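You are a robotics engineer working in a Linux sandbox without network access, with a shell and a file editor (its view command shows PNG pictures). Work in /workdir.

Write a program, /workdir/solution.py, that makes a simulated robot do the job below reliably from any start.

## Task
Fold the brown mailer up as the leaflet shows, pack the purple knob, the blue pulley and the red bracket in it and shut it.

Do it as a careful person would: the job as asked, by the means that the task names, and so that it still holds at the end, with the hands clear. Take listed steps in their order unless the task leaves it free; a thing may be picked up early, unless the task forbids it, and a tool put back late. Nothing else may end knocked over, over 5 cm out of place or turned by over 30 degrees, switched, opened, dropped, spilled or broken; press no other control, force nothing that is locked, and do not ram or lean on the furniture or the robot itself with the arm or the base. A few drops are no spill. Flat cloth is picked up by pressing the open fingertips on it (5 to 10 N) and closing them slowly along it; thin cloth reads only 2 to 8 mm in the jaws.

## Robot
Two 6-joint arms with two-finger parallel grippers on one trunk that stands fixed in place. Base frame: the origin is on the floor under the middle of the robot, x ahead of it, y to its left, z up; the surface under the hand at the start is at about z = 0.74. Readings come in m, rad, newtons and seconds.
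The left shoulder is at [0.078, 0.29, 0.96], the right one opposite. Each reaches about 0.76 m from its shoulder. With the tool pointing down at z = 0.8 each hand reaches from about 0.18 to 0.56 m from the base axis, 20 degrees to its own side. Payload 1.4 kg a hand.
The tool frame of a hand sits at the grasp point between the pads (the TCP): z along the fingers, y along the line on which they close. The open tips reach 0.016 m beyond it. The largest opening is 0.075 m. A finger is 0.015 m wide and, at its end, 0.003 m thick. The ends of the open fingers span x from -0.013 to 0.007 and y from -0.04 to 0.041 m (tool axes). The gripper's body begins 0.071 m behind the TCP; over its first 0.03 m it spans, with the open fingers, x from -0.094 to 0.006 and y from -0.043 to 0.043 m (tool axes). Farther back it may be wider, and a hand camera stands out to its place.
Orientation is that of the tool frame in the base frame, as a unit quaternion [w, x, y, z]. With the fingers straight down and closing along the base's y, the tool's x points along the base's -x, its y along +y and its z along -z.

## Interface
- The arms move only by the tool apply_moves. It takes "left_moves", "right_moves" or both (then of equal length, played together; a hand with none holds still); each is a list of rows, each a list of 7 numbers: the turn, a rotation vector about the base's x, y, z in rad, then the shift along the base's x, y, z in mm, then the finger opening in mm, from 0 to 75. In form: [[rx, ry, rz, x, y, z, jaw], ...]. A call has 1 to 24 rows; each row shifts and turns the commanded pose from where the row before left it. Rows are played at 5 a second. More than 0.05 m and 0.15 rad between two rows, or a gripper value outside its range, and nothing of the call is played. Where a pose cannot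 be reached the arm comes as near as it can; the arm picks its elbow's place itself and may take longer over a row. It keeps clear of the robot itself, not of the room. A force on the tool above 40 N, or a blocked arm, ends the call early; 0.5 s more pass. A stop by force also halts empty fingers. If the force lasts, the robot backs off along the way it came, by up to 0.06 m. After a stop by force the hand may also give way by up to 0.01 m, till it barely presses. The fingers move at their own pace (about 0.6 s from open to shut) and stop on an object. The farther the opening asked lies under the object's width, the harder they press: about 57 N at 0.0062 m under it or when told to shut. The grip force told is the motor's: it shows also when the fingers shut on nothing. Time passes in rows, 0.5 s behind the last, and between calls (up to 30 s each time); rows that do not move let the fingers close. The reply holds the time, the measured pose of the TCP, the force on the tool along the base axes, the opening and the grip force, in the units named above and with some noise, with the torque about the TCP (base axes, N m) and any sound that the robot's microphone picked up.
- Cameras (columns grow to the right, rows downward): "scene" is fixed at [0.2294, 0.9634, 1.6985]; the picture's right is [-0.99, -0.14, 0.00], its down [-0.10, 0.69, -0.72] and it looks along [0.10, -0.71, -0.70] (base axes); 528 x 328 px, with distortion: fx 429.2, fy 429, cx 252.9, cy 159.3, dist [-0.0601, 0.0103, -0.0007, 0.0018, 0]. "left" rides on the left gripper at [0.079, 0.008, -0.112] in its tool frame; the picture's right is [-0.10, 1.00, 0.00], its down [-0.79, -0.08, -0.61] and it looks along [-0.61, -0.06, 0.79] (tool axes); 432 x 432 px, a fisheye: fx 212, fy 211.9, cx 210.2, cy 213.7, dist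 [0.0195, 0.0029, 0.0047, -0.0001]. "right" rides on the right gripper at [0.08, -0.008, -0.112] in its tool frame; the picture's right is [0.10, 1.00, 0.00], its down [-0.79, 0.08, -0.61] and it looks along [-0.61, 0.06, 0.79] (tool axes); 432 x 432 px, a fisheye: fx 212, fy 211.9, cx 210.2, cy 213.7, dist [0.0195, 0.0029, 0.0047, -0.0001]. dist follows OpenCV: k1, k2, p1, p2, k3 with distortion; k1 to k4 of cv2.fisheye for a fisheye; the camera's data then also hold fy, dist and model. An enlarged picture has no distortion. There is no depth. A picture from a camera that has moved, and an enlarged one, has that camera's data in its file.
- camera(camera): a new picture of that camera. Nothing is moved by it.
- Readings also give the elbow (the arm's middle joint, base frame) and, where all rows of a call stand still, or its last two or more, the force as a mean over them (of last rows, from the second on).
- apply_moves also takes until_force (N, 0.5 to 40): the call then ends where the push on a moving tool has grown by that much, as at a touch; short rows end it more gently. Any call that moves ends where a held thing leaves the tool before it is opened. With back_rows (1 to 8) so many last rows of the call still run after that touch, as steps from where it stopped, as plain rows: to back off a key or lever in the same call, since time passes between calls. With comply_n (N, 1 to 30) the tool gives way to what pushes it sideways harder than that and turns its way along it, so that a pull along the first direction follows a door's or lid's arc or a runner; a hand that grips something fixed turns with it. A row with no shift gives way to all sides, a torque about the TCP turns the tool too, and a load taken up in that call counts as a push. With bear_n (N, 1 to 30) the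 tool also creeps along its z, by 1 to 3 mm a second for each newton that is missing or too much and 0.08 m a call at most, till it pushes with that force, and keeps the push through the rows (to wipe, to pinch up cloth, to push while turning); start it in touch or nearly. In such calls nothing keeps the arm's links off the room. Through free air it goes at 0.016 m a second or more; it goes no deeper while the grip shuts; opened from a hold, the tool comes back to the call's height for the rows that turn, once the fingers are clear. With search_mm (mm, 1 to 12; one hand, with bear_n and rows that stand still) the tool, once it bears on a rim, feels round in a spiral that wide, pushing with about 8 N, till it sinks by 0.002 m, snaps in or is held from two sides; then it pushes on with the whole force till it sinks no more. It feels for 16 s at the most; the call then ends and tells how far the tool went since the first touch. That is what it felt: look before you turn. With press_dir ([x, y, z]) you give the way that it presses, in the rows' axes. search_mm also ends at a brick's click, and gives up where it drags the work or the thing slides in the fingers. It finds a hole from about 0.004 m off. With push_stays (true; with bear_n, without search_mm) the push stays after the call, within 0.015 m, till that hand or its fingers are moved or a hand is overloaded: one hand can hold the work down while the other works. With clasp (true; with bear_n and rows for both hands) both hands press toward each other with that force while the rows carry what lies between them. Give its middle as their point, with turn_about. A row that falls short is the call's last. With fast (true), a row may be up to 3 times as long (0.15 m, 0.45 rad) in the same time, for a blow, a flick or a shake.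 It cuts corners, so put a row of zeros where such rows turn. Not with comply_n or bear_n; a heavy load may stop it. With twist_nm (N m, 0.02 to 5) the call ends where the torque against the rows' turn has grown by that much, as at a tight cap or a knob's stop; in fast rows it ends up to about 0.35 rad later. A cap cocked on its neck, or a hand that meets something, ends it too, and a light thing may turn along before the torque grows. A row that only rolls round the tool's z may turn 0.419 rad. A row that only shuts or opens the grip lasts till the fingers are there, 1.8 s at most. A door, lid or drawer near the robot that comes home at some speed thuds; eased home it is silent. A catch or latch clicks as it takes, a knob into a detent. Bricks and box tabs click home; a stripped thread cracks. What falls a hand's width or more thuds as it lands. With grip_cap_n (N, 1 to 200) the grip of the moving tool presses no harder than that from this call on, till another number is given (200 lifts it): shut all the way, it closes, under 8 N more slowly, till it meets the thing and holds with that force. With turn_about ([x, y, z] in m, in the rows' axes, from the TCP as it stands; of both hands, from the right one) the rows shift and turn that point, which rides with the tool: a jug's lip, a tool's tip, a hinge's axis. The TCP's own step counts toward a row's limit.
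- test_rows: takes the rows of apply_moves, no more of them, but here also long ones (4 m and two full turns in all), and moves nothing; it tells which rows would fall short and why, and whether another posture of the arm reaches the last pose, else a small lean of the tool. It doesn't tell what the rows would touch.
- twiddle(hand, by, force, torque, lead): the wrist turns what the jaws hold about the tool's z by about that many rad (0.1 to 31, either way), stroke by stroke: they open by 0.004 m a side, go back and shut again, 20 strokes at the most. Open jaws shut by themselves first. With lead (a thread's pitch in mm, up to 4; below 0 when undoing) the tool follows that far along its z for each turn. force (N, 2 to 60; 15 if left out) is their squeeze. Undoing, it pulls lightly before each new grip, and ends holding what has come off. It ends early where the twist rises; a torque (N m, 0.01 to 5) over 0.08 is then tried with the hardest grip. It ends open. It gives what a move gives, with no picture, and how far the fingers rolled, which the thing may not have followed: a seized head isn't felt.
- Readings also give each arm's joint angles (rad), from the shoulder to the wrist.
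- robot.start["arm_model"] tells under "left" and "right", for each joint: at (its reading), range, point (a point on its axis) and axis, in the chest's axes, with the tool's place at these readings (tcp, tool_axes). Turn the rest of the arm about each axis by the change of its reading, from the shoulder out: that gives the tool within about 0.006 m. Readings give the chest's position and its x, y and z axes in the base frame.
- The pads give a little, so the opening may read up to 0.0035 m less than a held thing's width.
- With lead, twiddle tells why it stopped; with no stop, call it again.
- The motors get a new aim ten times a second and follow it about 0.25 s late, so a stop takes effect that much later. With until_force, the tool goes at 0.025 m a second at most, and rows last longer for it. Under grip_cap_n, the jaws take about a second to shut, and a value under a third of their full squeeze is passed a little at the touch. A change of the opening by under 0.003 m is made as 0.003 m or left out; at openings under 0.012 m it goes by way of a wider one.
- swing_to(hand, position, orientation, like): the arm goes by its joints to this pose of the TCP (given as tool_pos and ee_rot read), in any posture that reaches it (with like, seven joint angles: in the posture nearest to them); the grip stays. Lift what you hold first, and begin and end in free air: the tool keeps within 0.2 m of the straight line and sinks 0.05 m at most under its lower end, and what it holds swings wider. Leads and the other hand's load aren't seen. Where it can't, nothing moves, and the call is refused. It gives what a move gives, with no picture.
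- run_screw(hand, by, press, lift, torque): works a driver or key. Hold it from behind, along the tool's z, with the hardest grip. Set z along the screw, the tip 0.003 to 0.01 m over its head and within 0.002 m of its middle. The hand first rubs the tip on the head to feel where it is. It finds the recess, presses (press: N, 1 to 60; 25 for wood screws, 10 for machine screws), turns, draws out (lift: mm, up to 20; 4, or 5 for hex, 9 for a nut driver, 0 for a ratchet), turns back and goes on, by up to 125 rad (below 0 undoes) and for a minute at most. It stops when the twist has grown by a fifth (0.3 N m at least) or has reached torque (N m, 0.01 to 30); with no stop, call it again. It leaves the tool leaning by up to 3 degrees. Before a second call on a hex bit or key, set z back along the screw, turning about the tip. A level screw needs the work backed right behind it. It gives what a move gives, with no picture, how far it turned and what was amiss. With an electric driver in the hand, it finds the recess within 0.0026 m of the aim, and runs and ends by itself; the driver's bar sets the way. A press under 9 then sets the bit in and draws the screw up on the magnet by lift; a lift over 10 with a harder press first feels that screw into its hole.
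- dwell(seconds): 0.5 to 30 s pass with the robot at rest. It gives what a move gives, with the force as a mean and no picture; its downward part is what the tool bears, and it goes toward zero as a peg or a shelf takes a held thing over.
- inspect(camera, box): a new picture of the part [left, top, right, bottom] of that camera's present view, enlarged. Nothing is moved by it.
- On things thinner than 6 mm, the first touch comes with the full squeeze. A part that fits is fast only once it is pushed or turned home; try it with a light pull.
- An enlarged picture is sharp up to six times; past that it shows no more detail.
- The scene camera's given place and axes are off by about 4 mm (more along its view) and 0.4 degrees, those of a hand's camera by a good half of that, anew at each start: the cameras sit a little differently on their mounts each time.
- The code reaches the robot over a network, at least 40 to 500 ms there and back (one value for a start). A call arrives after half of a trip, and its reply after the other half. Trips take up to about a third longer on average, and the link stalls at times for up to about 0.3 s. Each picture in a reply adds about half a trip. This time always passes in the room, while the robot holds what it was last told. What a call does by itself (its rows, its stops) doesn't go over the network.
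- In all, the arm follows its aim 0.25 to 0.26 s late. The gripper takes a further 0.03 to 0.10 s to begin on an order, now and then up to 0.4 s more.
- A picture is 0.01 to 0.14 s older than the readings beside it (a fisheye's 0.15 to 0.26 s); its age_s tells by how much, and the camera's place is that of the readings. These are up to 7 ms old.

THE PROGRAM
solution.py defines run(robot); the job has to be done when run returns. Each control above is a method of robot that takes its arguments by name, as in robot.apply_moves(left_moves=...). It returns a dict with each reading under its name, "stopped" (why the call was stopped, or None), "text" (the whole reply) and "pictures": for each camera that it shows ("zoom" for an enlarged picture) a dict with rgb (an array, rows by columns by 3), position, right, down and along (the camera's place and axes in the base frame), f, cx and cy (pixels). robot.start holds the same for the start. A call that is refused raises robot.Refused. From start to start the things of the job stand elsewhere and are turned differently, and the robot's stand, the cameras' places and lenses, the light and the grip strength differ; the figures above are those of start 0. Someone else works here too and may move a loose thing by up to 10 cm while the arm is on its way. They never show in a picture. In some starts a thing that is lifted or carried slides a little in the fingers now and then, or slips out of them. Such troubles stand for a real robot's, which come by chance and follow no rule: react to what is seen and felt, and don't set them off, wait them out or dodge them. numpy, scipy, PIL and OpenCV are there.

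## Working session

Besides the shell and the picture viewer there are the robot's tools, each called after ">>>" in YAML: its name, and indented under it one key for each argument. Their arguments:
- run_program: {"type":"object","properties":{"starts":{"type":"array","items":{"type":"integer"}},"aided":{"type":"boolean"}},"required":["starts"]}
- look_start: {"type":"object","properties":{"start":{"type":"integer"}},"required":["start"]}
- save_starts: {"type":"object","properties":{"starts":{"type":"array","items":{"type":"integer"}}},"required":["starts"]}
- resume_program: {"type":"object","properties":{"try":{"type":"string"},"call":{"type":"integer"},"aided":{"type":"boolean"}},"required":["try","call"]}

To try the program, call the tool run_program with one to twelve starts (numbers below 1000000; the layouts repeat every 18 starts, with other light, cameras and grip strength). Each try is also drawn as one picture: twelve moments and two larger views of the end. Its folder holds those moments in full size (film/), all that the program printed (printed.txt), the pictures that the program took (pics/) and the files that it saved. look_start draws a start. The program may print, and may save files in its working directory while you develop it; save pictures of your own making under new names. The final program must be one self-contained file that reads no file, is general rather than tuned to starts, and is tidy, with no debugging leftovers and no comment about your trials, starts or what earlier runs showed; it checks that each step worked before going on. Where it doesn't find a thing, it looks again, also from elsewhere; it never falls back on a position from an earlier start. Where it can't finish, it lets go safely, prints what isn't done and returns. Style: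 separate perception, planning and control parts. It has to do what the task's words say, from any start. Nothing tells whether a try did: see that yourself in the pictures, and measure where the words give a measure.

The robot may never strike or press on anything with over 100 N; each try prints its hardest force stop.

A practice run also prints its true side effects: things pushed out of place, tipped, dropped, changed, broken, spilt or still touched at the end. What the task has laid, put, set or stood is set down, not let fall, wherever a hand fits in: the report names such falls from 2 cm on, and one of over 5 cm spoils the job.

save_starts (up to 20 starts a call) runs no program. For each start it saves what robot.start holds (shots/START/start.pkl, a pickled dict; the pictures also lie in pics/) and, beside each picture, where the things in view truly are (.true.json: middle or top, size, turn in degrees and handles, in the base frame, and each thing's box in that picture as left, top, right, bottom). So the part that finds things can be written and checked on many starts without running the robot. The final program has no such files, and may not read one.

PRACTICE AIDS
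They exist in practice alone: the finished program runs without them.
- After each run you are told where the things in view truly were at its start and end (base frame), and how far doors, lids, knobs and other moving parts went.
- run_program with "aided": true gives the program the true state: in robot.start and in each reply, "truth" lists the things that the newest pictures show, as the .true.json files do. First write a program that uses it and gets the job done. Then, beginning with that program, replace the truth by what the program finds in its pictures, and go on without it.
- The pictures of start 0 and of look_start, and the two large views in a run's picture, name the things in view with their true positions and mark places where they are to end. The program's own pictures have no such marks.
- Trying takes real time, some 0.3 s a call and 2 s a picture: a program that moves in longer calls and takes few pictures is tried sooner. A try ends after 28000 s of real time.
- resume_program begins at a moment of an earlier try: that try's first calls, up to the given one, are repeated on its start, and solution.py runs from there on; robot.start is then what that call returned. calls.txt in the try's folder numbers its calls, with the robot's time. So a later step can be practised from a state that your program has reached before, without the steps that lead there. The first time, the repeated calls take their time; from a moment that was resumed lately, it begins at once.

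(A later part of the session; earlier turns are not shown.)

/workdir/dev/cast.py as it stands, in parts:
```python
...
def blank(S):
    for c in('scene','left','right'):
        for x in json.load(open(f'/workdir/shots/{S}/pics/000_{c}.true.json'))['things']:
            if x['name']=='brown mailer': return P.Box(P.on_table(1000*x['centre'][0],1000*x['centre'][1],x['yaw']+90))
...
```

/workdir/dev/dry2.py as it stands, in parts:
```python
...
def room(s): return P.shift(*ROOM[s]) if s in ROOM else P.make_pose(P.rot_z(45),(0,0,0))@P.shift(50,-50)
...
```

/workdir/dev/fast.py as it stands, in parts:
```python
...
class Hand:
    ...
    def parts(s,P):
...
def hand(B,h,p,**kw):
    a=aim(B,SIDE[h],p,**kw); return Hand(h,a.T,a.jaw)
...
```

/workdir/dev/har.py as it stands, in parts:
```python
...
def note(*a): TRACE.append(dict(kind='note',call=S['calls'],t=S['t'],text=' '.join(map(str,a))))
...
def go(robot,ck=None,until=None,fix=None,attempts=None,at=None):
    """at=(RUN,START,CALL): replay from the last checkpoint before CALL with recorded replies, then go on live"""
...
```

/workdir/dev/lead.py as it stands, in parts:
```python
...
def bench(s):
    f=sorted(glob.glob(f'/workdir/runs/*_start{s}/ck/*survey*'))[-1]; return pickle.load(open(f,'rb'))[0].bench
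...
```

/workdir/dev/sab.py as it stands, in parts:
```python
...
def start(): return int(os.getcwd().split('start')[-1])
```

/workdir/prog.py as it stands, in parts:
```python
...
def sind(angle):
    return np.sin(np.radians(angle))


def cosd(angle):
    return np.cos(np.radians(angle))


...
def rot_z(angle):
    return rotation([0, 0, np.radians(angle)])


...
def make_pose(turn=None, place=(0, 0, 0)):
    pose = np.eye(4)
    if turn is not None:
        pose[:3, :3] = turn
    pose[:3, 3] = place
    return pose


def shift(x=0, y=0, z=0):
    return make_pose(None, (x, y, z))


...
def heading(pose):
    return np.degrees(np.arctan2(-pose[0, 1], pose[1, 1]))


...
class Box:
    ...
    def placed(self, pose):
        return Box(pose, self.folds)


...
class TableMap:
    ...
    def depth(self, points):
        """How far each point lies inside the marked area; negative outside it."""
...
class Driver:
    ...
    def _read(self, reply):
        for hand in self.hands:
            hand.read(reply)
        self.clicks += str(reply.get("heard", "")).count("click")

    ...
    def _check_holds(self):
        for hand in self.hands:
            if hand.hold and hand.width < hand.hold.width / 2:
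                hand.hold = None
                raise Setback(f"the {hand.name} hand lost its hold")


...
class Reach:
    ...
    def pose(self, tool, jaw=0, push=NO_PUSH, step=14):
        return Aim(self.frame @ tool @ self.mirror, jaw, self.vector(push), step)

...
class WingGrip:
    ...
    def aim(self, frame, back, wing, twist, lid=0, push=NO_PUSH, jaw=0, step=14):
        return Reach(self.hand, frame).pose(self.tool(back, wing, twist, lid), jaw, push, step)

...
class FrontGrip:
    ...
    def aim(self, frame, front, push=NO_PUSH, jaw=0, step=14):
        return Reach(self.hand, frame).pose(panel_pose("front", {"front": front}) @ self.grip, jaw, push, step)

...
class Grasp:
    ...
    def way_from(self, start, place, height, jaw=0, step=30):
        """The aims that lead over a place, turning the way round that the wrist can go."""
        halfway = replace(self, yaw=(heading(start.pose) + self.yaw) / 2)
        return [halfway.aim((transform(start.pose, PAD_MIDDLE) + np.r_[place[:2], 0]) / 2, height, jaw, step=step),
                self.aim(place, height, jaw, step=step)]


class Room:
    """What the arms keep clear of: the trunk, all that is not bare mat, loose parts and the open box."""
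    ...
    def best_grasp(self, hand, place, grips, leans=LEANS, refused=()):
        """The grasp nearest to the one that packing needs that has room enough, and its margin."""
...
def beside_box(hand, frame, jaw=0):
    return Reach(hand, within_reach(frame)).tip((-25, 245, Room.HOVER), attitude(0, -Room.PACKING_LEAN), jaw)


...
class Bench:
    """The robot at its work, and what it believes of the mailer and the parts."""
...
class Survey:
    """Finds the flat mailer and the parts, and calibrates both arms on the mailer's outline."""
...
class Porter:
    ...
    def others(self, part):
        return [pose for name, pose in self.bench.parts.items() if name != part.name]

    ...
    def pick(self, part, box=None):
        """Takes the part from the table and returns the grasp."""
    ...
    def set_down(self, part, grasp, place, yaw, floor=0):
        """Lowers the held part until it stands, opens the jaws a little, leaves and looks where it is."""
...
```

```bash
cd /workdir && cat > dev/trouble.py <<'E'
"""injected stand-ins for slips and moved things"""
import sys,numpy as np
import prog as P, har
HOOKS=[]
_move=P.Bench.move
def move(b,aims,*a,**k):
    caller=sys._getframe(1).f_code.co_name; loc=sys._getframe(1).f_locals
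    for h in HOOKS:
        if h['caller']==caller and h['left'] and not BUSY and h['when'](b,aims,k,loc):
            h['left']-=1; har.note('TROUBLE',caller); h['do'](b,aims,k,loc)
    return _move(b,aims,*a,**k)
BUSY=[]
def hook(caller,when,do,times=1):
    P.Bench.move=move; HOOKS.append(dict(caller=caller,when=when,do=do,left=times))
def where():
    f=sys._getframe(2)
    while f.f_code.co_name in('move','bend','release','look_out','look','_look','_move'): f=f.f_back
    return f'{f.f_code.co_name}:{f.f_lineno}'
def slip(b,hand,wide=12):
    d=b.driver; w=min(hand.width+wide,75)
    d._read(d.robot.apply_moves(**{hand.name+'_moves':[[0]*6+[w]]*8}))
    up=[[0]*6+[0]]*6
    d._read(d.robot.apply_moves(**{hand.name+'_moves':up}))
    har.note('SLIP',hand.name,'width',hand.width)
    d._check_holds()
def holder(b): return next(h for h in b.hands if h.hold)
def partway(n,wide=12):
    """plays n aims of the move, then the held thing leaves"""
    def do(b,aims,k,loc):
        if n: _move(b,{h:L[:n] for h,L in aims.items()})
        slip(b,holder(b),wide)
    return do
def once_per_part():
    seen=set()
    def when(b,aims,k,loc):
        if any(h.hold for h in aims) and loc['part'].name not in seen:
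            seen.add(loc['part'].name); return True
    return when
def part_slips(caller,n): hook(caller,once_per_part(),partway(n),3)
def shove(porter,box,rng):
    """truly moves each part by up to 10 cm; the belief stays"""
    b=porter.bench; BUSY.append(1); old=dict(b.parts)
    for part in P.PARTS:
        if box is not None: b.move({h:[P.beside_box(h,b.box.pose,75)] for h in b.hands})
        g=porter.pick(part,box); o=b.parts[part.name]; room=P.Room(b.mat,porter.others(part),box)
        for _ in range(300):
            a=rng.uniform(0,360); spot=o[:2,3]+rng.uniform(60,100)*np.array([P.cosd(a),P.sind(a)])
            if b.mat.depth(spot)<30 or (box is None and porter.layout.blank.depth(spot)>-30): continue
            s,m=room.best_grasp(g.hand,spot,[(y,g.ahead) for y in P.ANY_YAW],(g.lean,))
            if m>2: break
        else: spot,s=o[:2,3],g
        up=g.aim(o[:3,3],50,step=14); b.move({g.hand:[up]+s.way_from(up,spot,50,step=20)})
        porter.set_down(part,s,spot,P.heading(o)+s.yaw-g.yaw); har.note('SHOVED',part.name,np.round(o[:2,3]),np.round(spot))
    b.parts.update(old); porter.carried=None; BUSY.pop()
def parts_moved(name,seed):
    f0=getattr(P.Porter,name); n=[0]
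    def f(self):
        if not n[0]:
            n[0]=1; shove(self,self.bench.box.pose if name=='pack_all' else None,np.random.default_rng(seed))
        return f0(self)
    setattr(P.Porter,name,f)
def offset(dx,dy,yaw):
    def do(b,*_): b.box=b.box.placed(P.shift(dx,dy)@b.box.pose@P.make_pose(P.rot_z(yaw)))
    return do
def belief_off(cls,name,dx,dy,yaw):
    f0=getattr(cls,name); n=[0]
    def f(self,*a,**k):
        if not n[0]: n[0]=1; har.note('TROUBLE',name); offset(dx,dy,yaw)(self.bench)
        return f0(self,*a,**k)
    setattr(cls,name,f)
def blank_moved_in_survey(after,dx,dy,yaw):
    """the first sightings were made of a blank that lay elsewhere"""
    f0=P.Survey.sight_blank; n=[0]
    def f(self,picture,spans):
        box=f0(self,picture,spans)
        if spans[0]<100:
            n[0]+=1
            if box and n[0]<=after: return box.placed(P.shift(dx,dy)@box.pose@P.make_pose(P.rot_z(yaw)))
        return box
    P.Survey.sight_blank=f
E
cat > solution.py <<'E'
import sys; sys.path[:0]=['/workdir','/workdir/dev']
def run(robot):
    import har,sab,prog as P,trouble as T
    s=sab.start(); until=None
    if s==301: T.parts_moved('clear_the_way',1)
    if s in (302,304): T.parts_moved('pack_all',s); until='pack'
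    if s==298: T.part_slips('put_aside',2); until='make_room'
    if s==305: T.part_slips('put_in',1); until='pack'
    if s==306: T.part_slips('set_down',0); until='pack'
    if s==307: T.blank_moved_in_survey(6,50,-60,12); T.belief_off(P.LongWalls,'pry_wing',-30,85,-14); until='back_wall'
    if s==308: T.belief_off(P.Job,'pack',-20,90,12); T.belief_off(P.Job,'shut',10,-90,-14); T.belief_off(P.Job,'second_side',0,-70,10)
    if s==309: T.hook('bring_to_place',lambda b,a,k,l:'pose' in k,T.partway(0,50)); until='first_side'
    if s==310: T.hook('fork_front',lambda b,a,k,l:True,T.partway(0,50)); until='first_side'
    if s==311: T.hook('lift_flap',lambda b,a,k,l:'under' in l and [l['under']]==[x for x in a.get(l['hand'],[]) if x is l['under']] and len(a)==1,T.partway(0,50)); until='second_side'
    if s==312: T.hook('fold_front',lambda b,a,k,l:'folding' in l and k.get('front')==90,lambda b,a,k,l:(T._move(b,{h:L[:4] for h,L in a.items()}),T.slip(b,l['hand'],50))); until='first_side'
    har.go(robot,until=until)
E
python3 - <<'E'
import sys; sys.path[:0]=['/workdir','/workdir/dev']
import har,trouble; print('ok')
E
cmp prog.py dev/validated_086.py && echo same
```

```text
ok
same
```

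```bash
cd /workdir && sed -i "s/if any(h.hold for h in aims) and loc\['part'\].name not in seen:/if any(h.hold for h in aims) and loc.get('floor',1)>0 and loc['part'].name not in seen:/" dev/trouble.py && grep -n "floor" dev/trouble.py
```

```text
36:        if any(h.hold for h in aims) and loc.get('floor',1)>0 and loc['part'].name not in seen:
```

>>> run_program:
  starts: [301,302,304,298,305,306,307,308,309,310,311,312]
  aided: true

```text
start 301: the program ran to its end; ended at 805 s after 564 calls; force stops 0; side effects: none; picture: runs/088_start301/film.png
truly, at the start (base frame, m): brown mailer middle [0.369, -0.002, 0.741], turned -97.0 degrees; purple knob middle [0.638, 0.151, 0.75], turned -125.0 degrees; brown mailer inside top [0.373, -0.003, 0.743], turned -97.0 degrees; blue pulley middle [0.572, -0.274, 0.75], turned 41.0 degrees; red bracket middle [0.464, -0.272, 0.75], turned 70.0 degrees; brown mailer left front ear middle [0.296, 0.13, 0.741], turned to -0.0 degrees (shut 90.0, open 0.0); brown mailer left outer wall middle [0.385, 0.124, 0.741], turned to 0.0 degrees (shut 90.0, open 0.0); brown mailer left wall top middle [0.389, 0.157, 0.741], turned to 0.0 degrees (shut 90.0, open 0.0); brown mailer left inner wall middle [0.393, 0.188, 0.741], turned to 0.0 degrees (shut 90.0, open 0.0); brown mailer front wall middle [0.28, 0.009, 0.741], turned to 0.0 degrees (shut 90.0, open 0.0); brown mailer left back ear middle [0.473, 0.108, 0.741], turned to 0.0 degrees (shut 90.0, open 0.0); brown mailer back wall middle [0.459, -0.013, 0.741], turned to -0.0 degrees (shut 90.0, open 0.0); bearing plate middle [0.37, -0.47, 0.744], turned -90.0 degrees; brown mailer right front ear middle [0.266, -0.113, 0.741], turned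 to -0.0 degrees (shut 90.0, open 0.0); spacer tube middle [0.456, -0.502, 0.763], turned -90.0 degrees; brown mailer left lid wing middle [0.562, 0.083, 0.741], turned to 0.0 degrees (shut 90.0, open 0.0)
truly, at the end (base frame, m): brown mailer right wall top middle [0.364, -0.102, 0.8], turned to 80.6 degrees (shut 90.0, open 0.0); brown mailer left wall top middle [0.372, 0.088, 0.8], turned to 82.0 degrees (shut 90.0, open 0.0); brown mailer right lid wing middle [0.364, -0.093, 0.776], turned to 91.3 degrees (shut 90.0, open 0.0); brown mailer right inner wall middle [0.364, -0.098, 0.772], turned to 98.6 degrees (shut 90.0, open 0.0); brown mailer right outer wall middle [0.363, -0.105, 0.771], turned to 89.6 degrees (shut 90.0, open 0.0); brown mailer left lid wing middle [0.372, 0.079, 0.776], turned to 93.8 degrees (shut 90.0, open 0.0); brown mailer left outer wall middle [0.372, 0.092, 0.771], turned to 89.6 degrees (shut 90.0, open 0.0); brown mailer left inner wall middle [0.372, 0.085, 0.772], turned to 97.2 degrees (shut 90.0, open 0.0); brown mailer lid middle [0.369, -0.007, 0.797], turned to 91.2 degrees (shut 90.0, open 0.0); brown mailer front wall middle [0.306, -0.004, 0.77], turned to 89.4 degrees (shut 90.0, open 0.0); brown mailer tuck flap middle [0.309, -0.004, 0.77], turned to 88.3 degrees (shut 90.0, open 0.0); brown mailer back wall middle [0.429, -0.009, 0.771], turned to 90.8 degrees (shut 90.0, open 0.0); crank middle [0.456, -0.36, 0.766], turned 90.0 degrees; spool pinion middle [0.526, -0.346, 0.774], turned -90.0 degrees; red hex driver middle [0.585, 0.384, 0.818], turned -90.0 degrees; crank gear middle [0.526, -0.416, 0.783], turned -90.0 degrees
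truly, parts that move: brown mailer left front ear turns from 90 (shut) to 0 (open) degrees: -0 at the start, -0 to 172 on the way, 89.5 at the end; brown mailer left outer wall turns from 90 (shut) to 0 (open) degrees: 0 at the start, 0 to 90.4 on the way, 89.6 at the end; brown mailer left wall top turns from 90 (shut) to 0 (open) degrees: 0 at the start, 0 to 98.5 on the way, 82 at the end; brown mailer left inner wall turns from 90 (shut) to 0 (open) degrees: 0 at the start, 0 to 111.6 on the way, 97.2 at the end; brown mailer front wall turns from 90 (shut) to 0 (open) degrees: 0 at the start, 0 to 90.1 on the way, 89.4 at the end; brown mailer left back ear turns from 90 (shut) to 0 (open) degrees: 0 at the start, -19.3 to 151 on the way, 89.6 at the end; brown mailer back wall turns from 90 (shut) to 0 (open) degrees: -0 at the start, -0 to 144.5 on the way, 90.8 at the end; brown mailer right front ear turns from 90 (shut) to 0 (open) degrees: -0 at the start, -0.1 to 156.6 on the way, 89.5 at the end
t 804.8 calls 564 cpu 25

start 302: the program ran to its end; ended at 607 s after 473 calls; force stops 0; side effects: none; picture: runs/088_start302/film.png
truly, at the start (base frame, m): brown mailer middle [0.327, 0.101, 0.741], turned -98.0 degrees; purple knob middle [0.488, 0.296, 0.75], turned -76.0 degrees; brown mailer inside top [0.331, 0.101, 0.743], turned -98.0 degrees; blue pulley middle [0.379, -0.214, 0.75], turned 84.0 degrees; red bracket middle [0.459, -0.208, 0.75], turned 30.0 degrees; brown mailer right inner wall middle [0.299, -0.088, 0.741], turned to 0.0 degrees (shut 90.0, open 0.0); brown mailer left outer wall middle [0.345, 0.228, 0.741], turned to 0.0 degrees (shut 90.0, open 0.0); brown mailer right wall top middle [0.303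, -0.057, 0.741], turned to 0.0 degrees (shut 90.0, open 0.0); brown mailer left wall top middle [0.35, 0.26, 0.741], turned to 0.0 degrees (shut 90.0, open 0.0); brown mailer right outer wall middle [0.308, -0.025, 0.741], turned to 0.0 degrees (shut 90.0, open 0.0); brown mailer left back ear middle [0.433, 0.209, 0.741], turned to 0.0 degrees (shut 90.0, open 0.0); brown mailer left front ear middle [0.256, 0.235, 0.741], turned to -0.0 degrees (shut 90.0, open 0.0); brown mailer left inner wall middle [0.354, 0.291, 0.741], turned to 0.0 degrees (shut 90.0, open 0.0); brown mailer back wall middle [0.416, 0.088, 0.741], turned to -0.0 degrees (shut 90.0, open 0.0); brown mailer right back ear middle [0.397, -0.032, 0.741], turned to 0.0 degrees (shut 90.0, open 0.0); brown mailer front wall middle [0.237, 0.115, 0.741], turned to 0.0 degrees (shut 90.0, open 0.0)
truly, at the end (base frame, m): brown mailer middle [0.378, 0.037, 0.741], turned -90.0 degrees; purple knob middle [0.381, 0.028, 0.753], turned -157.0 degrees; brown mailer inside top [0.382, 0.037, 0.743], turned -90.0 degrees; blue pulley middle [0.357, -0.01, 0.753], turned -117.0 degrees; red bracket middle [0.353, 0.08, 0.753], turned 92.0 degrees; crank middle [0.406, -0.31, 0.766], turned 90.0 degrees; brown mailer right wall top middle [0.378, -0.058, 0.8], turned to 81.9 degrees (shut 90.0, open 0.0); brown mailer left wall top middle [0.377, 0.133, 0.8], turned to 80.5 degrees (shut 90.0, open 0.0); brown mailer left lid wing middle [0.439, 0.146, 0.861], turned to 0.0 degrees (shut 90.0, open 0.0); brown mailer right lid wing middle [0.441, -0.07, 0.861], turned to -0.5 degrees (shut 90.0, open 0.0); brown mailer right outer wall middle [0.378, -0.061, 0.771], turned to 89.6 degrees (shut 90.0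, open 0.0); brown mailer left outer wall middle [0.377, 0.136, 0.771], turned to 89.6 degrees (shut 90.0, open 0.0); brown mailer left inner wall middle [0.377, 0.129, 0.772], turned to 98.7 degrees (shut 90.0, open 0.0); brown mailer right inner wall middle [0.378, -0.054, 0.772], turned to 97.3 degrees (shut 90.0, open 0.0); spool pinion middle [0.476, -0.296, 0.774], turned -90.0 degrees; crank gear middle [0.476, -0.366, 0.783], turned -90.0 degrees
truly, parts that move: brown mailer right inner wall turns from 90 (shut) to 0 (open) degrees: 0 at the start, 0 to 111.3 on the way, 97.3 at the end; brown mailer left outer wall turns from 90 (shut) to 0 (open) degrees: 0 at the start, 0 to 90.5 on the way, 89.6 at the end; brown mailer right wall top turns from 90 (shut) to 0 (open) degrees: 0 at the start, 0 to 98.7 on the way, 81.9 at the end; brown mailer left wall top turns from 90 (shut) to 0 (open) degrees: 0 at the start, 0 to 98.1 on the way, 80.5 at the end; brown mailer right outer wall turns from 90 (shut) to 0 (open) degrees: 0 at the start, 0 to 90.4 on the way, 89.6 at the end; brown mailer left back ear turns from 90 (shut) to 0 (open) degrees: 0 at the start, -30.2 to 161.9 on the way, 89.5 at the end; brown mailer left front ear turns from 90 (shut) to 0 (open) degrees: -0 at the start, -0 to 164.6 on the way, 89.5 at the end; brown mailer left inner wall turns from 90 (shut) to 0 (open) degrees: 0 at the start, 0 to 107.5 on the way, 98.7 at the end
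t 606.5 calls 473 cpu 18

start 304: the program ran to its end; ended at 796 s after 484 calls; force stops 1, the hardest at 40 N; side effects: none; picture: runs/088_start304/film.png
truly, at the start (base frame, m): brown mailer middle [0.286, 0.096, 0.741], turned -111.0 degrees; purple knob middle [0.506, 0.277, 0.75], turned 40.0 degrees; brown mailer inside top [0.289, 0.095, 0.743], turned -111.0 degrees; blue pulley middle [0.436, -0.224, 0.75], turned -147.0 degrees; red bracket middle [0.216, -0.187, 0.75], turned -112.0 degrees; brown mailer back wall middle [0.371, 0.064, 0.741], turned to -0.0 degrees (shut 90.0, open 0.0); brown mailer left outer wall middle [0.331, 0.216, 0.741], turned to 0.0 degrees (shut 90.0, open 0.0); brown mailer front wall middle [0.201, 0.128, 0.741], turned to 0.0 degrees (shut 90.0, open 0.0); brown mailer left back ear middle [0.412, 0.179, 0.741], turned to 0.0 degrees (shut 90.0, open 0.0); brown mailer left wall top middle [0.342, 0.246, 0.741], turned to 0.0 degrees (shut 90.0, open 0.0); brown mailer left front ear middle [0.245, 0.242, 0.741], turned to -0.0 degrees (shut 90.0, open 0.0); brown mailer left inner wall middle [0.353, 0.276, 0.741], turned to 0.0 degrees (shut 90.0, open 0.0); brown mailer right outer wall middle [0.241, -0.023, 0.741], turned to 0.0 degrees (shut 90.0, open 0.0); brown mailer right back ear middle [0.326, -0.05, 0.741], turned to 0.0 degrees (shut 90.0, open 0.0); brown mailer right inner wall middle [0.218, -0.083, 0.741], turned to 0.0 degrees (shut 90.0, open 0.0); brown mailer lid middle [0.454, 0.033, 0.741], turned to -0.0 degrees (shut 90.0, open 0.0)
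truly, at the end (base frame, m): brown mailer middle [0.364, 0.041, 0.741], turned -93.0 degrees; purple knob middle [0.363, 0.03, 0.753], turned 22.0 degrees; brown mailer inside top [0.368, 0.04, 0.743], turned -93.0 degrees; blue pulley middle [0.341, -0.006, 0.753], turned -72.0 degrees; red bracket middle [0.331, 0.084, 0.753], turned 95.0 degrees; crank middle [0.356, -0.31, 0.766], turned 90.0 degrees; spacer tube middle [0.356, -0.4, 0.763], turned -90.0 degrees; crank gear middle [0.426, -0.366, 0.783], turned -90.0 degrees; red hex driver middle [0.485, 0.434, 0.818], turned -90.0 degrees; brown mailer left lid wing middle [0.431, 0.146, 0.861], turned to -0.6 degrees (shut 90.0, open 0.0); spool pinion middle [0.426, -0.296, 0.774], turned -90.0 degrees; spacer tube middle [0.356, -0.452, 0.763], turned -90.0 degrees; gear holder middle [0.393, -0.371, 0.747], turned -90.0 degrees; bearing plate middle [0.27, -0.42, 0.744], turned -90.0 degrees; double gear middle [0.426, -0.448, 0.774], turned -90.0 degrees; brown mailer left wall top middle [0.369, 0.136, 0.8], turned to 82.4 degrees (shut 90.0, open 0.0)
truly, parts that move: brown mailer back wall turns from 90 (shut) to 0 (open) degrees: -0 at the start, -0 to 150.4 on the way, 89.9 at the end; brown mailer left outer wall turns from 90 (shut) to 0 (open) degrees: 0 at the start, 0 to 90.4 on the way, 89.6 at the end; brown mailer front wall turns from 90 (shut) to 0 (open) degrees: 0 at the start, 0 to 89.4 on the way, 89.4 at the end; brown mailer left back ear turns from 90 (shut) to 0 (open) degrees: 0 at the start, -37.7 to 152 on the way, 89.5 at the end; brown mailer left wall top turns from 90 (shut) to 0 (open) degrees: 0 at the start, -0.2 to 98.7 on the way, 82.4 at the end; brown mailer left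 front ear turns from 90 (shut) to 0 (open) degrees: -0 at the start, -0 to 170.6 on the way, 89.5 at the end; brown mailer left inner wall turns from 90 (shut) to 0 (open) degrees: 0 at the start, 0 to 111.2 on the way, 96.8 at the end; brown mailer right outer wall turns from 90 (shut) to 0 (open) degrees: 0 at the start, 0 to 90.5 on the way, 89.6 at the end
While packing the parts: stopped in row 10 (right hand): the force on the tool passed its limit at 40 N (the readings are from after the stop); the commanded pose is now the measured one
t 794.8 calls 484 cpu 20

start 298: the program ran to its end; ended at 328 s after 256 calls; force stops 0; side effects: blue pulley was let fall 3 cm into its place; picture: runs/088_start298/film.png
truly, at the start (base frame, m): brown mailer middle [0.277, 0.174, 0.741], turned -85.0 degrees; purple knob middle [0.405, 0.378, 0.75], turned -165.0 degrees; brown mailer inside top [0.281, 0.174, 0.743], turned -85.0 degrees; blue pulley middle [0.563, -0.014, 0.75], turned 131.0 degrees; red bracket middle [0.371, -0.174, 0.75], turned 1.0 degrees; brown mailer right inner wall middle [0.292, -0.017, 0.741], turned to 0.0 degrees (shut 90.0, open 0.0); brown mailer right wall top middle [0.29, 0.015, 0.741], turned to 0.0 degrees (shut 90.0, open 0.0); brown mailer right outer wall middle [0.287, 0.047, 0.741], turned to 0.0 degrees (shut 90.0, open 0.0); brown mailer right front ear middle [0.198, 0.045, 0.741], turned to -0.0 degrees (shut 90.0, open 0.0); brown mailer right back ear middle [0.375, 0.059, 0.741], turned to 0.0 degrees (shut 90.0, open 0.0); brown mailer left outer wall middle [0.266, 0.301, 0.741], turned to 0.0 degrees (shut 90.0, open 0.0); brown mailer left wall top middle [0.264, 0.333, 0.741],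 turned to 0.0 degrees (shut 90.0, open 0.0); brown mailer left back ear middle [0.356, 0.303, 0.741], turned to 0.0 degrees (shut 90.0, open 0.0); brown mailer left inner wall middle [0.261, 0.365, 0.741], turned to 0.0 degrees (shut 90.0, open 0.0); brown mailer left front ear middle [0.178, 0.289, 0.741], turned to -0.0 degrees (shut 90.0, open 0.0); red hex driver middle [0.485, 0.484, 0.818], turned -90.0 degrees
truly, at the end (base frame, m): brown mailer middle [0.277, 0.174, 0.741], turned -85.0 degrees; purple knob middle [0.522, 0.346, 0.75], turned -169.0 degrees; brown mailer inside top [0.281, 0.174, 0.743], turned -85.0 degrees; blue pulley middle [0.555, -0.104, 0.75], turned 121.0 degrees; red bracket middle [0.371, -0.174, 0.75], turned 1.0 degrees; brown mailer right back ear middle [0.375, 0.059, 0.741], turned to 0.0 degrees (shut 90.0, open 0.0); brown mailer left back ear middle [0.356, 0.303, 0.741], turned to 0.0 degrees (shut 90.0, open 0.0); brown mailer right wall top middle [0.29, 0.015, 0.741], turned to 0.0 degrees (shut 90.0, open 0.0); brown mailer right outer wall middle [0.287, 0.047, 0.741], turned to 0.0 degrees (shut 90.0, open 0.0); brown mailer left outer wall middle [0.266, 0.301, 0.741], turned to 0.0 degrees (shut 90.0, open 0.0); brown mailer left wall top middle [0.264, 0.333, 0.741], turned to 0.0 degrees (shut 90.0, open 0.0); brown mailer right inner wall middle [0.292, -0.017, 0.741], turned to 0.0 degrees (shut 90.0, open 0.0); brown mailer left inner wall middle [0.261, 0.365, 0.741], turned to 0.0 degrees (shut 90.0, open 0.0); brown mailer right lid wing middle [0.466, 0.081, 0.741], turned to 0.0 degrees (shut 90.0, open 0.0); brown mailer left lid wing middle [0.448, 0.297, 0.741], turned to 0.0 degrees (shut 90.0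, open 0.0); brown mailer back wall middle [0.367, 0.181, 0.741], turned to -0.0 degrees (shut 90.0, open 0.0)
truly, parts that move: brown mailer right inner wall turns from 90 (shut) to 0 (open) degrees: 0 at the start, 0 to 0 on the way, 0 at the end; brown mailer right wall top turns from 90 (shut) to 0 (open) degrees: 0 at the start, 0 to 0 on the way, 0 at the end; brown mailer right outer wall turns from 90 (shut) to 0 (open) degrees: 0 at the start, 0 to 0 on the way, 0 at the end; brown mailer right front ear turns from 90 (shut) to 0 (open) degrees: -0 at the start, -0 to -0 on the way, -0 at the end; brown mailer right back ear turns from 90 (shut) to 0 (open) degrees: 0 at the start, 0 to 0 on the way, 0 at the end; brown mailer left outer wall turns from 90 (shut) to 0 (open) degrees: 0 at the start, 0 to 0 on the way, 0 at the end; brown mailer left wall top turns from 90 (shut) to 0 (open) degrees: 0 at the start, 0 to 0 on the way, 0 at the end; brown mailer left back ear turns from 90 (shut) to 0 (open) degrees: 0 at the start, 0 to 0 on the way, 0 at the end
While making room: the purple knob cannot be taken
While making room: the purple knob cannot be taken
While making room: the left hand lost its hold
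While making room: the right hand lost its hold
t 326.9 calls 256 cpu 14

start 305: the program ran to its end; ended at 715 s after 475 calls; force stops 0; side effects: none; picture: runs/088_start305/film.png
truly, at the start (base frame, m): brown mailer middle [0.374, -0.089, 0.741], turned -88.0 degrees; purple knob middle [0.559, 0.2, 0.75], turned -150.0 degrees; brown mailer inside top [0.378, -0.089, 0.743], turned -88.0 degrees; blue pulley middle [0.263, -0.311, 0.75], turned 73.0 degrees; red bracket middle [0.521, -0.28, 0.75], turned 109.0 degrees; brown mailer left front ear middle [0.281, 0.03, 0.741], turned to -0.0 degrees (shut 90.0, open 0.0); brown mailer left wall top middle [0.369, 0.07, 0.741], turned to 0.0 degrees (shut 90.0, open 0.0); brown mailer left outer wall middle [0.37, 0.038, 0.741], turned to 0.0 degrees (shut 90.0, open 0.0); brown mailer left inner wall middle [0.368, 0.102, 0.741], turned to 0.0 degrees (shut 90.0, open 0.0); brown mailer right front ear middle [0.288, -0.214, 0.741], turned to -0.0 degrees (shut 90.0, open 0.0); brown mailer front wall middle [0.283, -0.092, 0.741], turned to 0.0 degrees (shut 90.0, open 0.0); brown mailer right wall top middle [0.378, -0.249, 0.741], turned to 0.0 degrees (shut 90.0, open 0.0); brown mailer right outer wall middle [0.377, -0.217, 0.741], turned to 0.0 degrees (shut 90.0, open 0.0); brown mailer right inner wall middle [0.379, -0.281, 0.741], turned to 0.0 degrees (shut 90.0, open 0.0); brown mailer left back ear middle [0.459, 0.035, 0.741], turned to 0.0 degrees (shut 90.0, open 0.0); brown mailer right back ear middle [0.466, -0.209, 0.741], turned to 0.0 degrees (shut 90.0, open 0.0)
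truly, at the end (base frame, m): brown mailer middle [0.366, -0.042, 0.741], turned -90.0 degrees; purple knob middle [0.366, -0.05, 0.753], turned -169.0 degrees; brown mailer inside top [0.37, -0.042, 0.743], turned -90.0 degrees; blue pulley middle [0.345, -0.086, 0.759], turned -157.0 degrees; red bracket middle [0.342, 0.003, 0.753], turned 91.0 degrees; brown mailer right wall top middle [0.366, -0.137, 0.8], turned to 80.6 degrees (shut 90.0, open 0.0); brown mailer left wall top middle [0.365, 0.053, 0.8], turned to 81.3 degrees (shut 90.0, open 0.0); brown mailer left lid wing middle [0.426, 0.067, 0.861], turned to -0.6 degrees (shut 90.0, open 0.0); brown mailer right lid wing middle [0.426, -0.15, 0.861], turned to 0.1 degrees (shut 90.0, open 0.0); brown mailer right outer wall middle [0.366, -0.14, 0.771], turned to 89.6 degrees (shut 90.0, open 0.0); brown mailer left outer wall middle [0.365, 0.057, 0.771], turned to 89.6 degrees (shut 90.0, open 0.0); crank middle [0.406, -0.41, 0.766], turned 90.0 degrees; brown mailer right inner wall middle [0.366, -0.133, 0.772], turned to 98.6 degrees (shut 90.0, open 0.0); brown mailer left inner wall middle [0.365, 0.05, 0.772], turned to 97.9 degrees (shut 90.0, open 0.0); spool pinion middle [0.476, -0.396, 0.774], turned -90.0 degrees; red hex driver middle [0.535, 0.334, 0.818], turned -90.0 degrees
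truly, parts that move: brown mailer left front ear turns from 90 (shut) to 0 (open) degrees: -0 at the start, -0 to 169.4 on the way, 89.7 at the end; brown mailer left wall top turns from 90 (shut) to 0 (open) degrees: 0 at the start, 0 to 98.6 on the way, 81.3 at the end; brown mailer left outer wall turns from 90 (shut) to 0 (open) degrees: 0 at the start, 0 to 90.3 on the way, 89.6 at the end; brown mailer left inner wall turns from 90 (shut) to 0 (open) degrees: 0 at the start, 0 to 110.5 on the way, 97.9 at the end; brown mailer right front ear turns from 90 (shut) to 0 (open) degrees: -0 at the start, -1.1 to 164.4 on the way, 89.5 at the end; brown mailer front wall turns from 90 (shut) to 0 (open) degrees: 0 at the start, 0 to 90 on the way, 89.6 at the end; brown mailer right wall top turns from 90 (shut) to 0 (open) degrees: 0 at the start, 0 to 98.6 on the way, 80.6 at the end; brown mailer right outer wall turns from 90 (shut) to 0 (open) degrees: 0 at the start, 0 to 90.5 on the way, 89.6 at the end
While packing the parts: the left hand lost its hold
While packing the parts: the right hand lost its hold
While packing the parts: the right hand lost its hold
t 714.6 calls 475 cpu 24

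start 306: the program ran to its end; ended at 625 s after 437 calls; force stops 0; side effects: order knob was dropped, not set down; order pulley was dropped, not set down; order bracket was dropped, not set down; purple knob was let fall 6 cm into its place; blue pulley was let fall 7 cm into its place; red bracket was let fall 7 cm into its place; picture: runs/088_start306/film.png
truly, at the start (base frame, m): brown mailer middle [0.273, 0.05, 0.741], turned -111.0 degrees; purple knob middle [0.479, 0.291, 0.75], turned 9.0 degrees; brown mailer inside top [0.277, 0.049, 0.743], turned -111.0 degrees; blue pulley middle [0.318, -0.201, 0.75], turned -165.0 degrees; red bracket middle [0.453, -0.226, 0.75], turned -50.0 degrees; brown mailer right back ear middle [0.311, -0.096, 0.741], turned to 0.0 degrees (shut 90.0, open 0.0); brown mailer right lid wing middle [0.402, -0.117, 0.741], turned to 0.0 degrees (shut 90.0, open 0.0); brown mailer right outer wall middle [0.227, -0.068, 0.741], turned to 0.0 degrees (shut 90.0, open 0.0); brown mailer right wall top middle [0.215, -0.098, 0.741], turned to 0.0 degrees (shut 90.0, open 0.0); brown mailer right inner wall middle [0.203, -0.128, 0.741], turned to 0.0 degrees (shut 90.0, open 0.0); brown mailer left outer wall middle [0.32, 0.169, 0.741], turned to 0.0 degrees (shut 90.0, open 0.0); brown mailer back wall middle [0.358, 0.017, 0.741], turned to -0.0 degrees (shut 90.0, open 0.0); brown mailer left wall top middle [0.332, 0.199, 0.741], turned to 0.0 degrees (shut 90.0, open 0.0); brown mailer left front ear middle [0.235, 0.197, 0.741], turned to -0.0 degrees (shut 90.0, open 0.0); brown mailer left inner wall middle [0.343, 0.229, 0.741], turned to 0.0 degrees (shut 90.0, open 0.0); brown mailer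 lid middle [0.44, -0.015, 0.741], turned to -0.0 degrees (shut 90.0, open 0.0)
truly, at the end (base frame, m): brown mailer middle [0.363, 0.04, 0.741], turned -91.0 degrees; purple knob middle [0.355, 0.034, 0.753], turned -10.0 degrees; brown mailer inside top [0.367, 0.04, 0.743], turned -91.0 degrees; blue pulley middle [0.335, -0.005, 0.758], turned -107.0 degrees; red bracket middle [0.357, 0.082, 0.753], turned 0.0 degrees; brown mailer left lid wing middle [0.427, 0.147, 0.861], turned to -0.3 degrees (shut 90.0, open 0.0); brown mailer left wall top middle [0.364, 0.135, 0.8], turned to 81.5 degrees (shut 90.0, open 0.0); brown mailer tuck flap middle [0.426, 0.039, 0.945], turned to 0.0 degrees (shut 90.0, open 0.0); brown mailer right lid wing middle [0.423, -0.07, 0.861], turned to 0.1 degrees (shut 90.0, open 0.0); brown mailer left outer wall middle [0.365, 0.138, 0.771], turned to 89.6 degrees (shut 90.0, open 0.0); brown mailer left inner wall middle [0.364, 0.131, 0.772], turned to 97.7 degrees (shut 90.0, open 0.0); crank middle [0.356, -0.31, 0.766], turned 90.0 degrees; spool pinion middle [0.426, -0.296, 0.774], turned -90.0 degrees; brown mailer lid middle [0.425, 0.039, 0.859], turned to 0.1 degrees (shut 90.0, open 0.0); brown mailer right wall top middle [0.361, -0.056, 0.8], turned to 80.4 degrees (shut 90.0, open 0.0); crank gear middle [0.426, -0.366, 0.783], turned -90.0 degrees
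truly, parts that move: brown mailer right back ear turns from 90 (shut) to 0 (open) degrees: 0 at the start, -30 to 162.3 on the way, 89.5 at the end; brown mailer right lid wing turns from 90 (shut) to 0 (open) degrees: 0 at the start, 0 to 0.1 on the way, 0.1 at the end; brown mailer right outer wall turns from 90 (shut) to 0 (open) degrees: 0 at the start, 0 to 90.2 on the way, 89.6 at the end; brown mailer right wall top turns from 90 (shut) to 0 (open) degrees: 0 at the start, 0 to 98.4 on the way, 80.4 at the end; brown mailer right inner wall turns from 90 (shut) to 0 (open) degrees: 0 at the start, 0 to 108.9 on the way, 98.8 at the end; brown mailer left outer wall turns from 90 (shut) to 0 (open) degrees: 0 at the start, 0 to 90.4 on the way, 89.6 at the end; brown mailer back wall turns from 90 (shut) to 0 (open) degrees: -0 at the start, -0 to 148.6 on the way, 89.5 at the end; brown mailer left wall top turns from 90 (shut) to 0 (open) degrees: 0 at the start, 0 to 98.3 on the way, 81.5 at the end
While packing the parts: the left hand lost its hold
While packing the parts: the right hand lost its hold
While packing the parts: the right hand lost its hold
t 624.1 calls 437 cpu 24

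start 307: the program ran to its end; ended at 221 s after 180 calls; force stops 0; side effects: mailer right dust is still touched; picture: runs/088_start307/film.png
truly, at the start (base frame, m): brown mailer middle [0.35, -0.034, 0.741], turned -103.0 degrees; purple knob middle [0.526, 0.186, 0.75], turned -100.0 degrees; brown mailer inside top [0.354, -0.035, 0.743], turned -103.0 degrees; blue pulley middle [0.433, -0.296, 0.75], turned -69.0 degrees; red bracket middle [0.284, -0.303, 0.75], turned 160.0 degrees; brown mailer right wall top middle [0.314, -0.189, 0.741], turned to 0.0 degrees (shut 90.0, open 0.0); brown mailer right inner wall middle [0.306, -0.22, 0.741], turned to 0.0 degrees (shut 90.0, open 0.0); brown mailer right outer wall middle [0.321, -0.158, 0.741], turned to 0.0 degrees (shut 90.0, open 0.0); brown mailer right back ear middle [0.409, -0.173, 0.741], turned to 0.0 degrees (shut 90.0, open 0.0); brown mailer right front ear middle [0.235, -0.132, 0.741], turned to -0.0 degrees (shut 90.0, open 0.0); brown mailer front wall middle [0.262, -0.013, 0.741], turned to 0.0 degrees (shut 90.0, open 0.0); brown mailer left front ear middle [0.291, 0.106, 0.741], turned to -0.0 degrees (shut 90.0, open 0.0); brown mailer right lid wing middle [0.501, -0.181, 0.741], turned to 0.0 degrees (shut 90.0, open 0.0); brown mailer back wall middle [0.438, -0.055, 0.741], turned to -0.0 degrees (shut 90.0, open 0.0); crank middle [0.356, -0.41, 0.766], turned 90.0 degrees; spool pinion middle [0.426, -0.396, 0.774], turned -90.0 degrees
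truly, at the end (base frame, m): brown mailer middle [0.377, -0.011, 0.749], turned -87.0 degrees; purple knob middle [0.56, 0.179, 0.75], turned -100.0 degrees; brown mailer inside top [0.381, -0.011, 0.751], turned -87.0 degrees; blue pulley middle [0.501, -0.383, 0.75], turned -149.0 degrees; red bracket middle [0.261, -0.361, 0.75], turned 151.0 degrees; brown mailer right lid wing middle [0.442, -0.123, 0.861], turned to 7.9 degrees (shut 90.0, open 0.0); brown mailer right back ear middle [0.455, -0.129, 0.769], turned to -22.0 degrees (shut 90.0, open 0.0); brown mailer lid middle [0.44, -0.015, 0.867], turned to -0.4 degrees (shut 90.0, open 0.0); brown mailer right outer wall middle [0.384, -0.138, 0.742], turned to 3.0 degrees (shut 90.0, open 0.0); brown mailer right wall top middle [0.385, -0.17, 0.742], turned to 0.3 degrees (shut 90.0, open 0.0); brown mailer right inner wall middle [0.387, -0.202, 0.742], turned to 0.1 degrees (shut 90.0, open 0.0); brown mailer left lid wing middle [0.435, 0.093, 0.876], turned to 0.0 degrees (shut 90.0, open 0.0); brown mailer tuck flap middle [0.441, -0.021, 0.952], turned to 0.1 degrees (shut 90.0, open 0.0); brown mailer back wall middle [0.439, -0.01, 0.778], turned to 89.7 degrees (shut 90.0, open 0.0); brown mailer right front ear middle [0.294, -0.137, 0.743], turned to 2.2 degrees (shut 90.0, open 0.0); brown mailer front wall middle [0.287, -0.015, 0.75], turned to 1.1 degrees (shut 90.0, open 0.0)
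truly, parts that move: brown mailer right wall top turns from 90 (shut) to 0 (open) degrees: 0 at the start, 0 to 0.3 on the way, 0.3 at the end; brown mailer right inner wall turns from 90 (shut) to 0 (open) degrees: 0 at the start, 0 to 0.1 on the way, 0.1 at the end; brown mailer right outer wall turns from 90 (shut) to 0 (open) degrees: 0 at the start, 0 to 3.1 on the way, 3 at the end; brown mailer right back ear turns from 90 (shut) to 0 (open) degrees: 0 at the start, -44.8 to 0 on the way, -22 at the end; brown mailer right front ear turns from 90 (shut) to 0 (open) degrees: -0 at the start, -0 to 2.3 on the way, 2.2 at the end; brown mailer front wall turns from 90 (shut) to 0 (open) degrees: 0 at the start, 0 to 3.1 on the way, 1.1 at the end; brown mailer left front ear turns from 90 (shut) to 0 (open) degrees: -0 at the start, -0 to 0.1 on the way, 0.1 at the end; brown mailer right lid wing turns from 90 (shut) to 0 (open) degrees: 0 at the start, -19.4 to 35.3 on the way, 7.9 at the end
While finding the mailer and the parts: the pictures of the flat mailer disagree
While folding the back wall: the mailer has been moved
t 220.6 calls 180 cpu 11

start 308: the program ran to its end; ended at 475 s after 334 calls; force stops 0; side effects: mailer right side is still touched; mailer right inner is still touched; picture: runs/088_start308/film.png
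truly, at the start (base frame, m): brown mailer middle [0.334, -0.041, 0.741], turned -107.0 degrees; purple knob middle [0.512, 0.137, 0.75], turned -25.0 degrees; brown mailer inside top [0.337, -0.042, 0.743], turned -107.0 degrees; blue pulley middle [0.494, -0.355, 0.75], turned 173.0 degrees; red bracket middle [0.346, -0.38, 0.75], turned 149.0 degrees; brown mailer front wall middle [0.248, -0.014, 0.741], turned to 0.0 degrees (shut 90.0, open 0.0); brown mailer left front ear middle [0.285, 0.103, 0.741], turned to -0.0 degrees (shut 90.0, open 0.0); brown mailer left outer wall middle [0.372, 0.081, 0.741], turned to 0.0 degrees (shut 90.0, open 0.0); brown mailer left wall top middle [0.381, 0.112, 0.741], turned to 0.0 degrees (shut 90.0, open 0.0); brown mailer right front ear middle [0.212, -0.131, 0.741], turned to -0.0 degrees (shut 90.0, open 0.0); brown mailer back wall middle [0.42, -0.068, 0.741], turned to -0.0 degrees (shut 90.0, open 0.0); brown mailer left inner wall middle [0.391, 0.142, 0.741], turned to 0.0 degrees (shut 90.0, open 0.0); brown mailer right outer wall middle [0.296, -0.162, 0.741], turned to 0.0 degrees (shut 90.0, open 0.0); brown mailer left back ear middle [0.455, 0.049, 0.741], turned to 0.0 degrees (shut 90.0, open 0.0); brown mailer right inner wall middle [0.276, -0.224, 0.741], turned to 0.0 degrees (shut 90.0, open 0.0); brown mailer right wall top middle [0.286, -0.193, 0.741], turned to 0.0 degrees (shut 90.0, open 0.0)
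truly, at the end (base frame, m): brown mailer middle [0.369, -0.144, 0.741], turned -100.0 degrees; purple knob middle [0.569, 0.137, 0.75], turned -44.0 degrees; brown mailer inside top [0.373, -0.145, 0.743], turned -100.0 degrees; blue pulley middle [0.556, -0.363, 0.75], turned -167.0 degrees; red bracket middle [0.29, -0.399, 0.75], turned 119.0 degrees; brown mailer right inner wall middle [0.353, -0.235, 0.772], turned to 97.9 degrees (shut 90.0, open 0.0); brown mailer right outer wall middle [0.352, -0.241, 0.771], turned to 90.2 degrees (shut 90.0, open 0.0); brown mailer right wall top middle [0.352, -0.238, 0.8], turned to 82.5 degrees (shut 90.0, open 0.0); brown mailer right front ear middle [0.318, -0.232, 0.77], turned to 89.8 degrees (shut 90.0, open 0.0); brown mailer front wall middle [0.308, -0.134, 0.77], turned to 89.2 degrees (shut 90.0, open 0.0); brown mailer right lid wing middle [0.412, -0.262, 0.861], turned to -0.4 degrees (shut 90.0, open 0.0); brown mailer back wall middle [0.43, -0.155, 0.771], turned to 89.3 degrees (shut 90.0, open 0.0); brown mailer lid middle [0.431, -0.156, 0.859], turned to -0.0 degrees (shut 90.0, open 0.0); brown mailer left inner wall middle [0.385, -0.055, 0.772], turned to 98.7 degrees (shut 90.0, open 0.0); brown mailer left front ear middle [0.352, -0.045, 0.77], turned to 89.5 degrees (shut 90.0, open 0.0); brown mailer left wall top middle [0.386, -0.051, 0.8], turned to 80.5 degrees (shut 90.0, open 0.0)
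truly, parts that move: brown mailer front wall turns from 90 (shut) to 0 (open) degrees: 0 at the start, 0 to 89.2 on the way, 89.2 at the end; brown mailer left front ear turns from 90 (shut) to 0 (open) degrees: -0 at the start, -0.5 to 162.9 on the way, 89.5 at the end; brown mailer left outer wall turns from 90 (shut) to 0 (open) degrees: 0 at the start, 0 to 90.5 on the way, 89.6 at the end; brown mailer left wall top turns from 90 (shut) to 0 (open) degrees: 0 at the start, 0 to 99 on the way, 80.5 at the end; brown mailer right front ear turns from 90 (shut) to 0 (open) degrees: -0 at the start, -0 to 170.1 on the way, 89.8 at the end; brown mailer back wall turns from 90 (shut) to 0 (open) degrees: -0 at the start, -0 to 147.8 on the way, 89.3 at the end; brown mailer left inner wall turns from 90 (shut) to 0 (open) degrees: 0 at the start, 0 to 110.6 on the way, 98.7 at the end; brown mailer right outer wall turns from 90 (shut) to 0 (open) degrees: 0 at the start, 0 to 90.4 on the way, 90.2 at the end
While packing the parts: an arm would meet the robot or the other arm
While recovering: an arm would meet the robot or the other arm
While packing the parts: an arm would meet the robot or the other arm
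While recovering: an arm would meet the robot or the other arm
While packing the parts: an arm would meet the robot or the other arm
While recovering: an arm would meet the robot or the other arm
While packing the parts: an arm would meet the robot or the other arm
While recovering: an arm would meet the robot or the other arm
Not done: packing the parts; shutting the lid
t 465.6 calls 334 cpu 17

start 309: the program ran to its end; ended at 300 s after 218 calls; force stops 0; side effects: mailer front is still touched; picture: runs/088_start309/film.png
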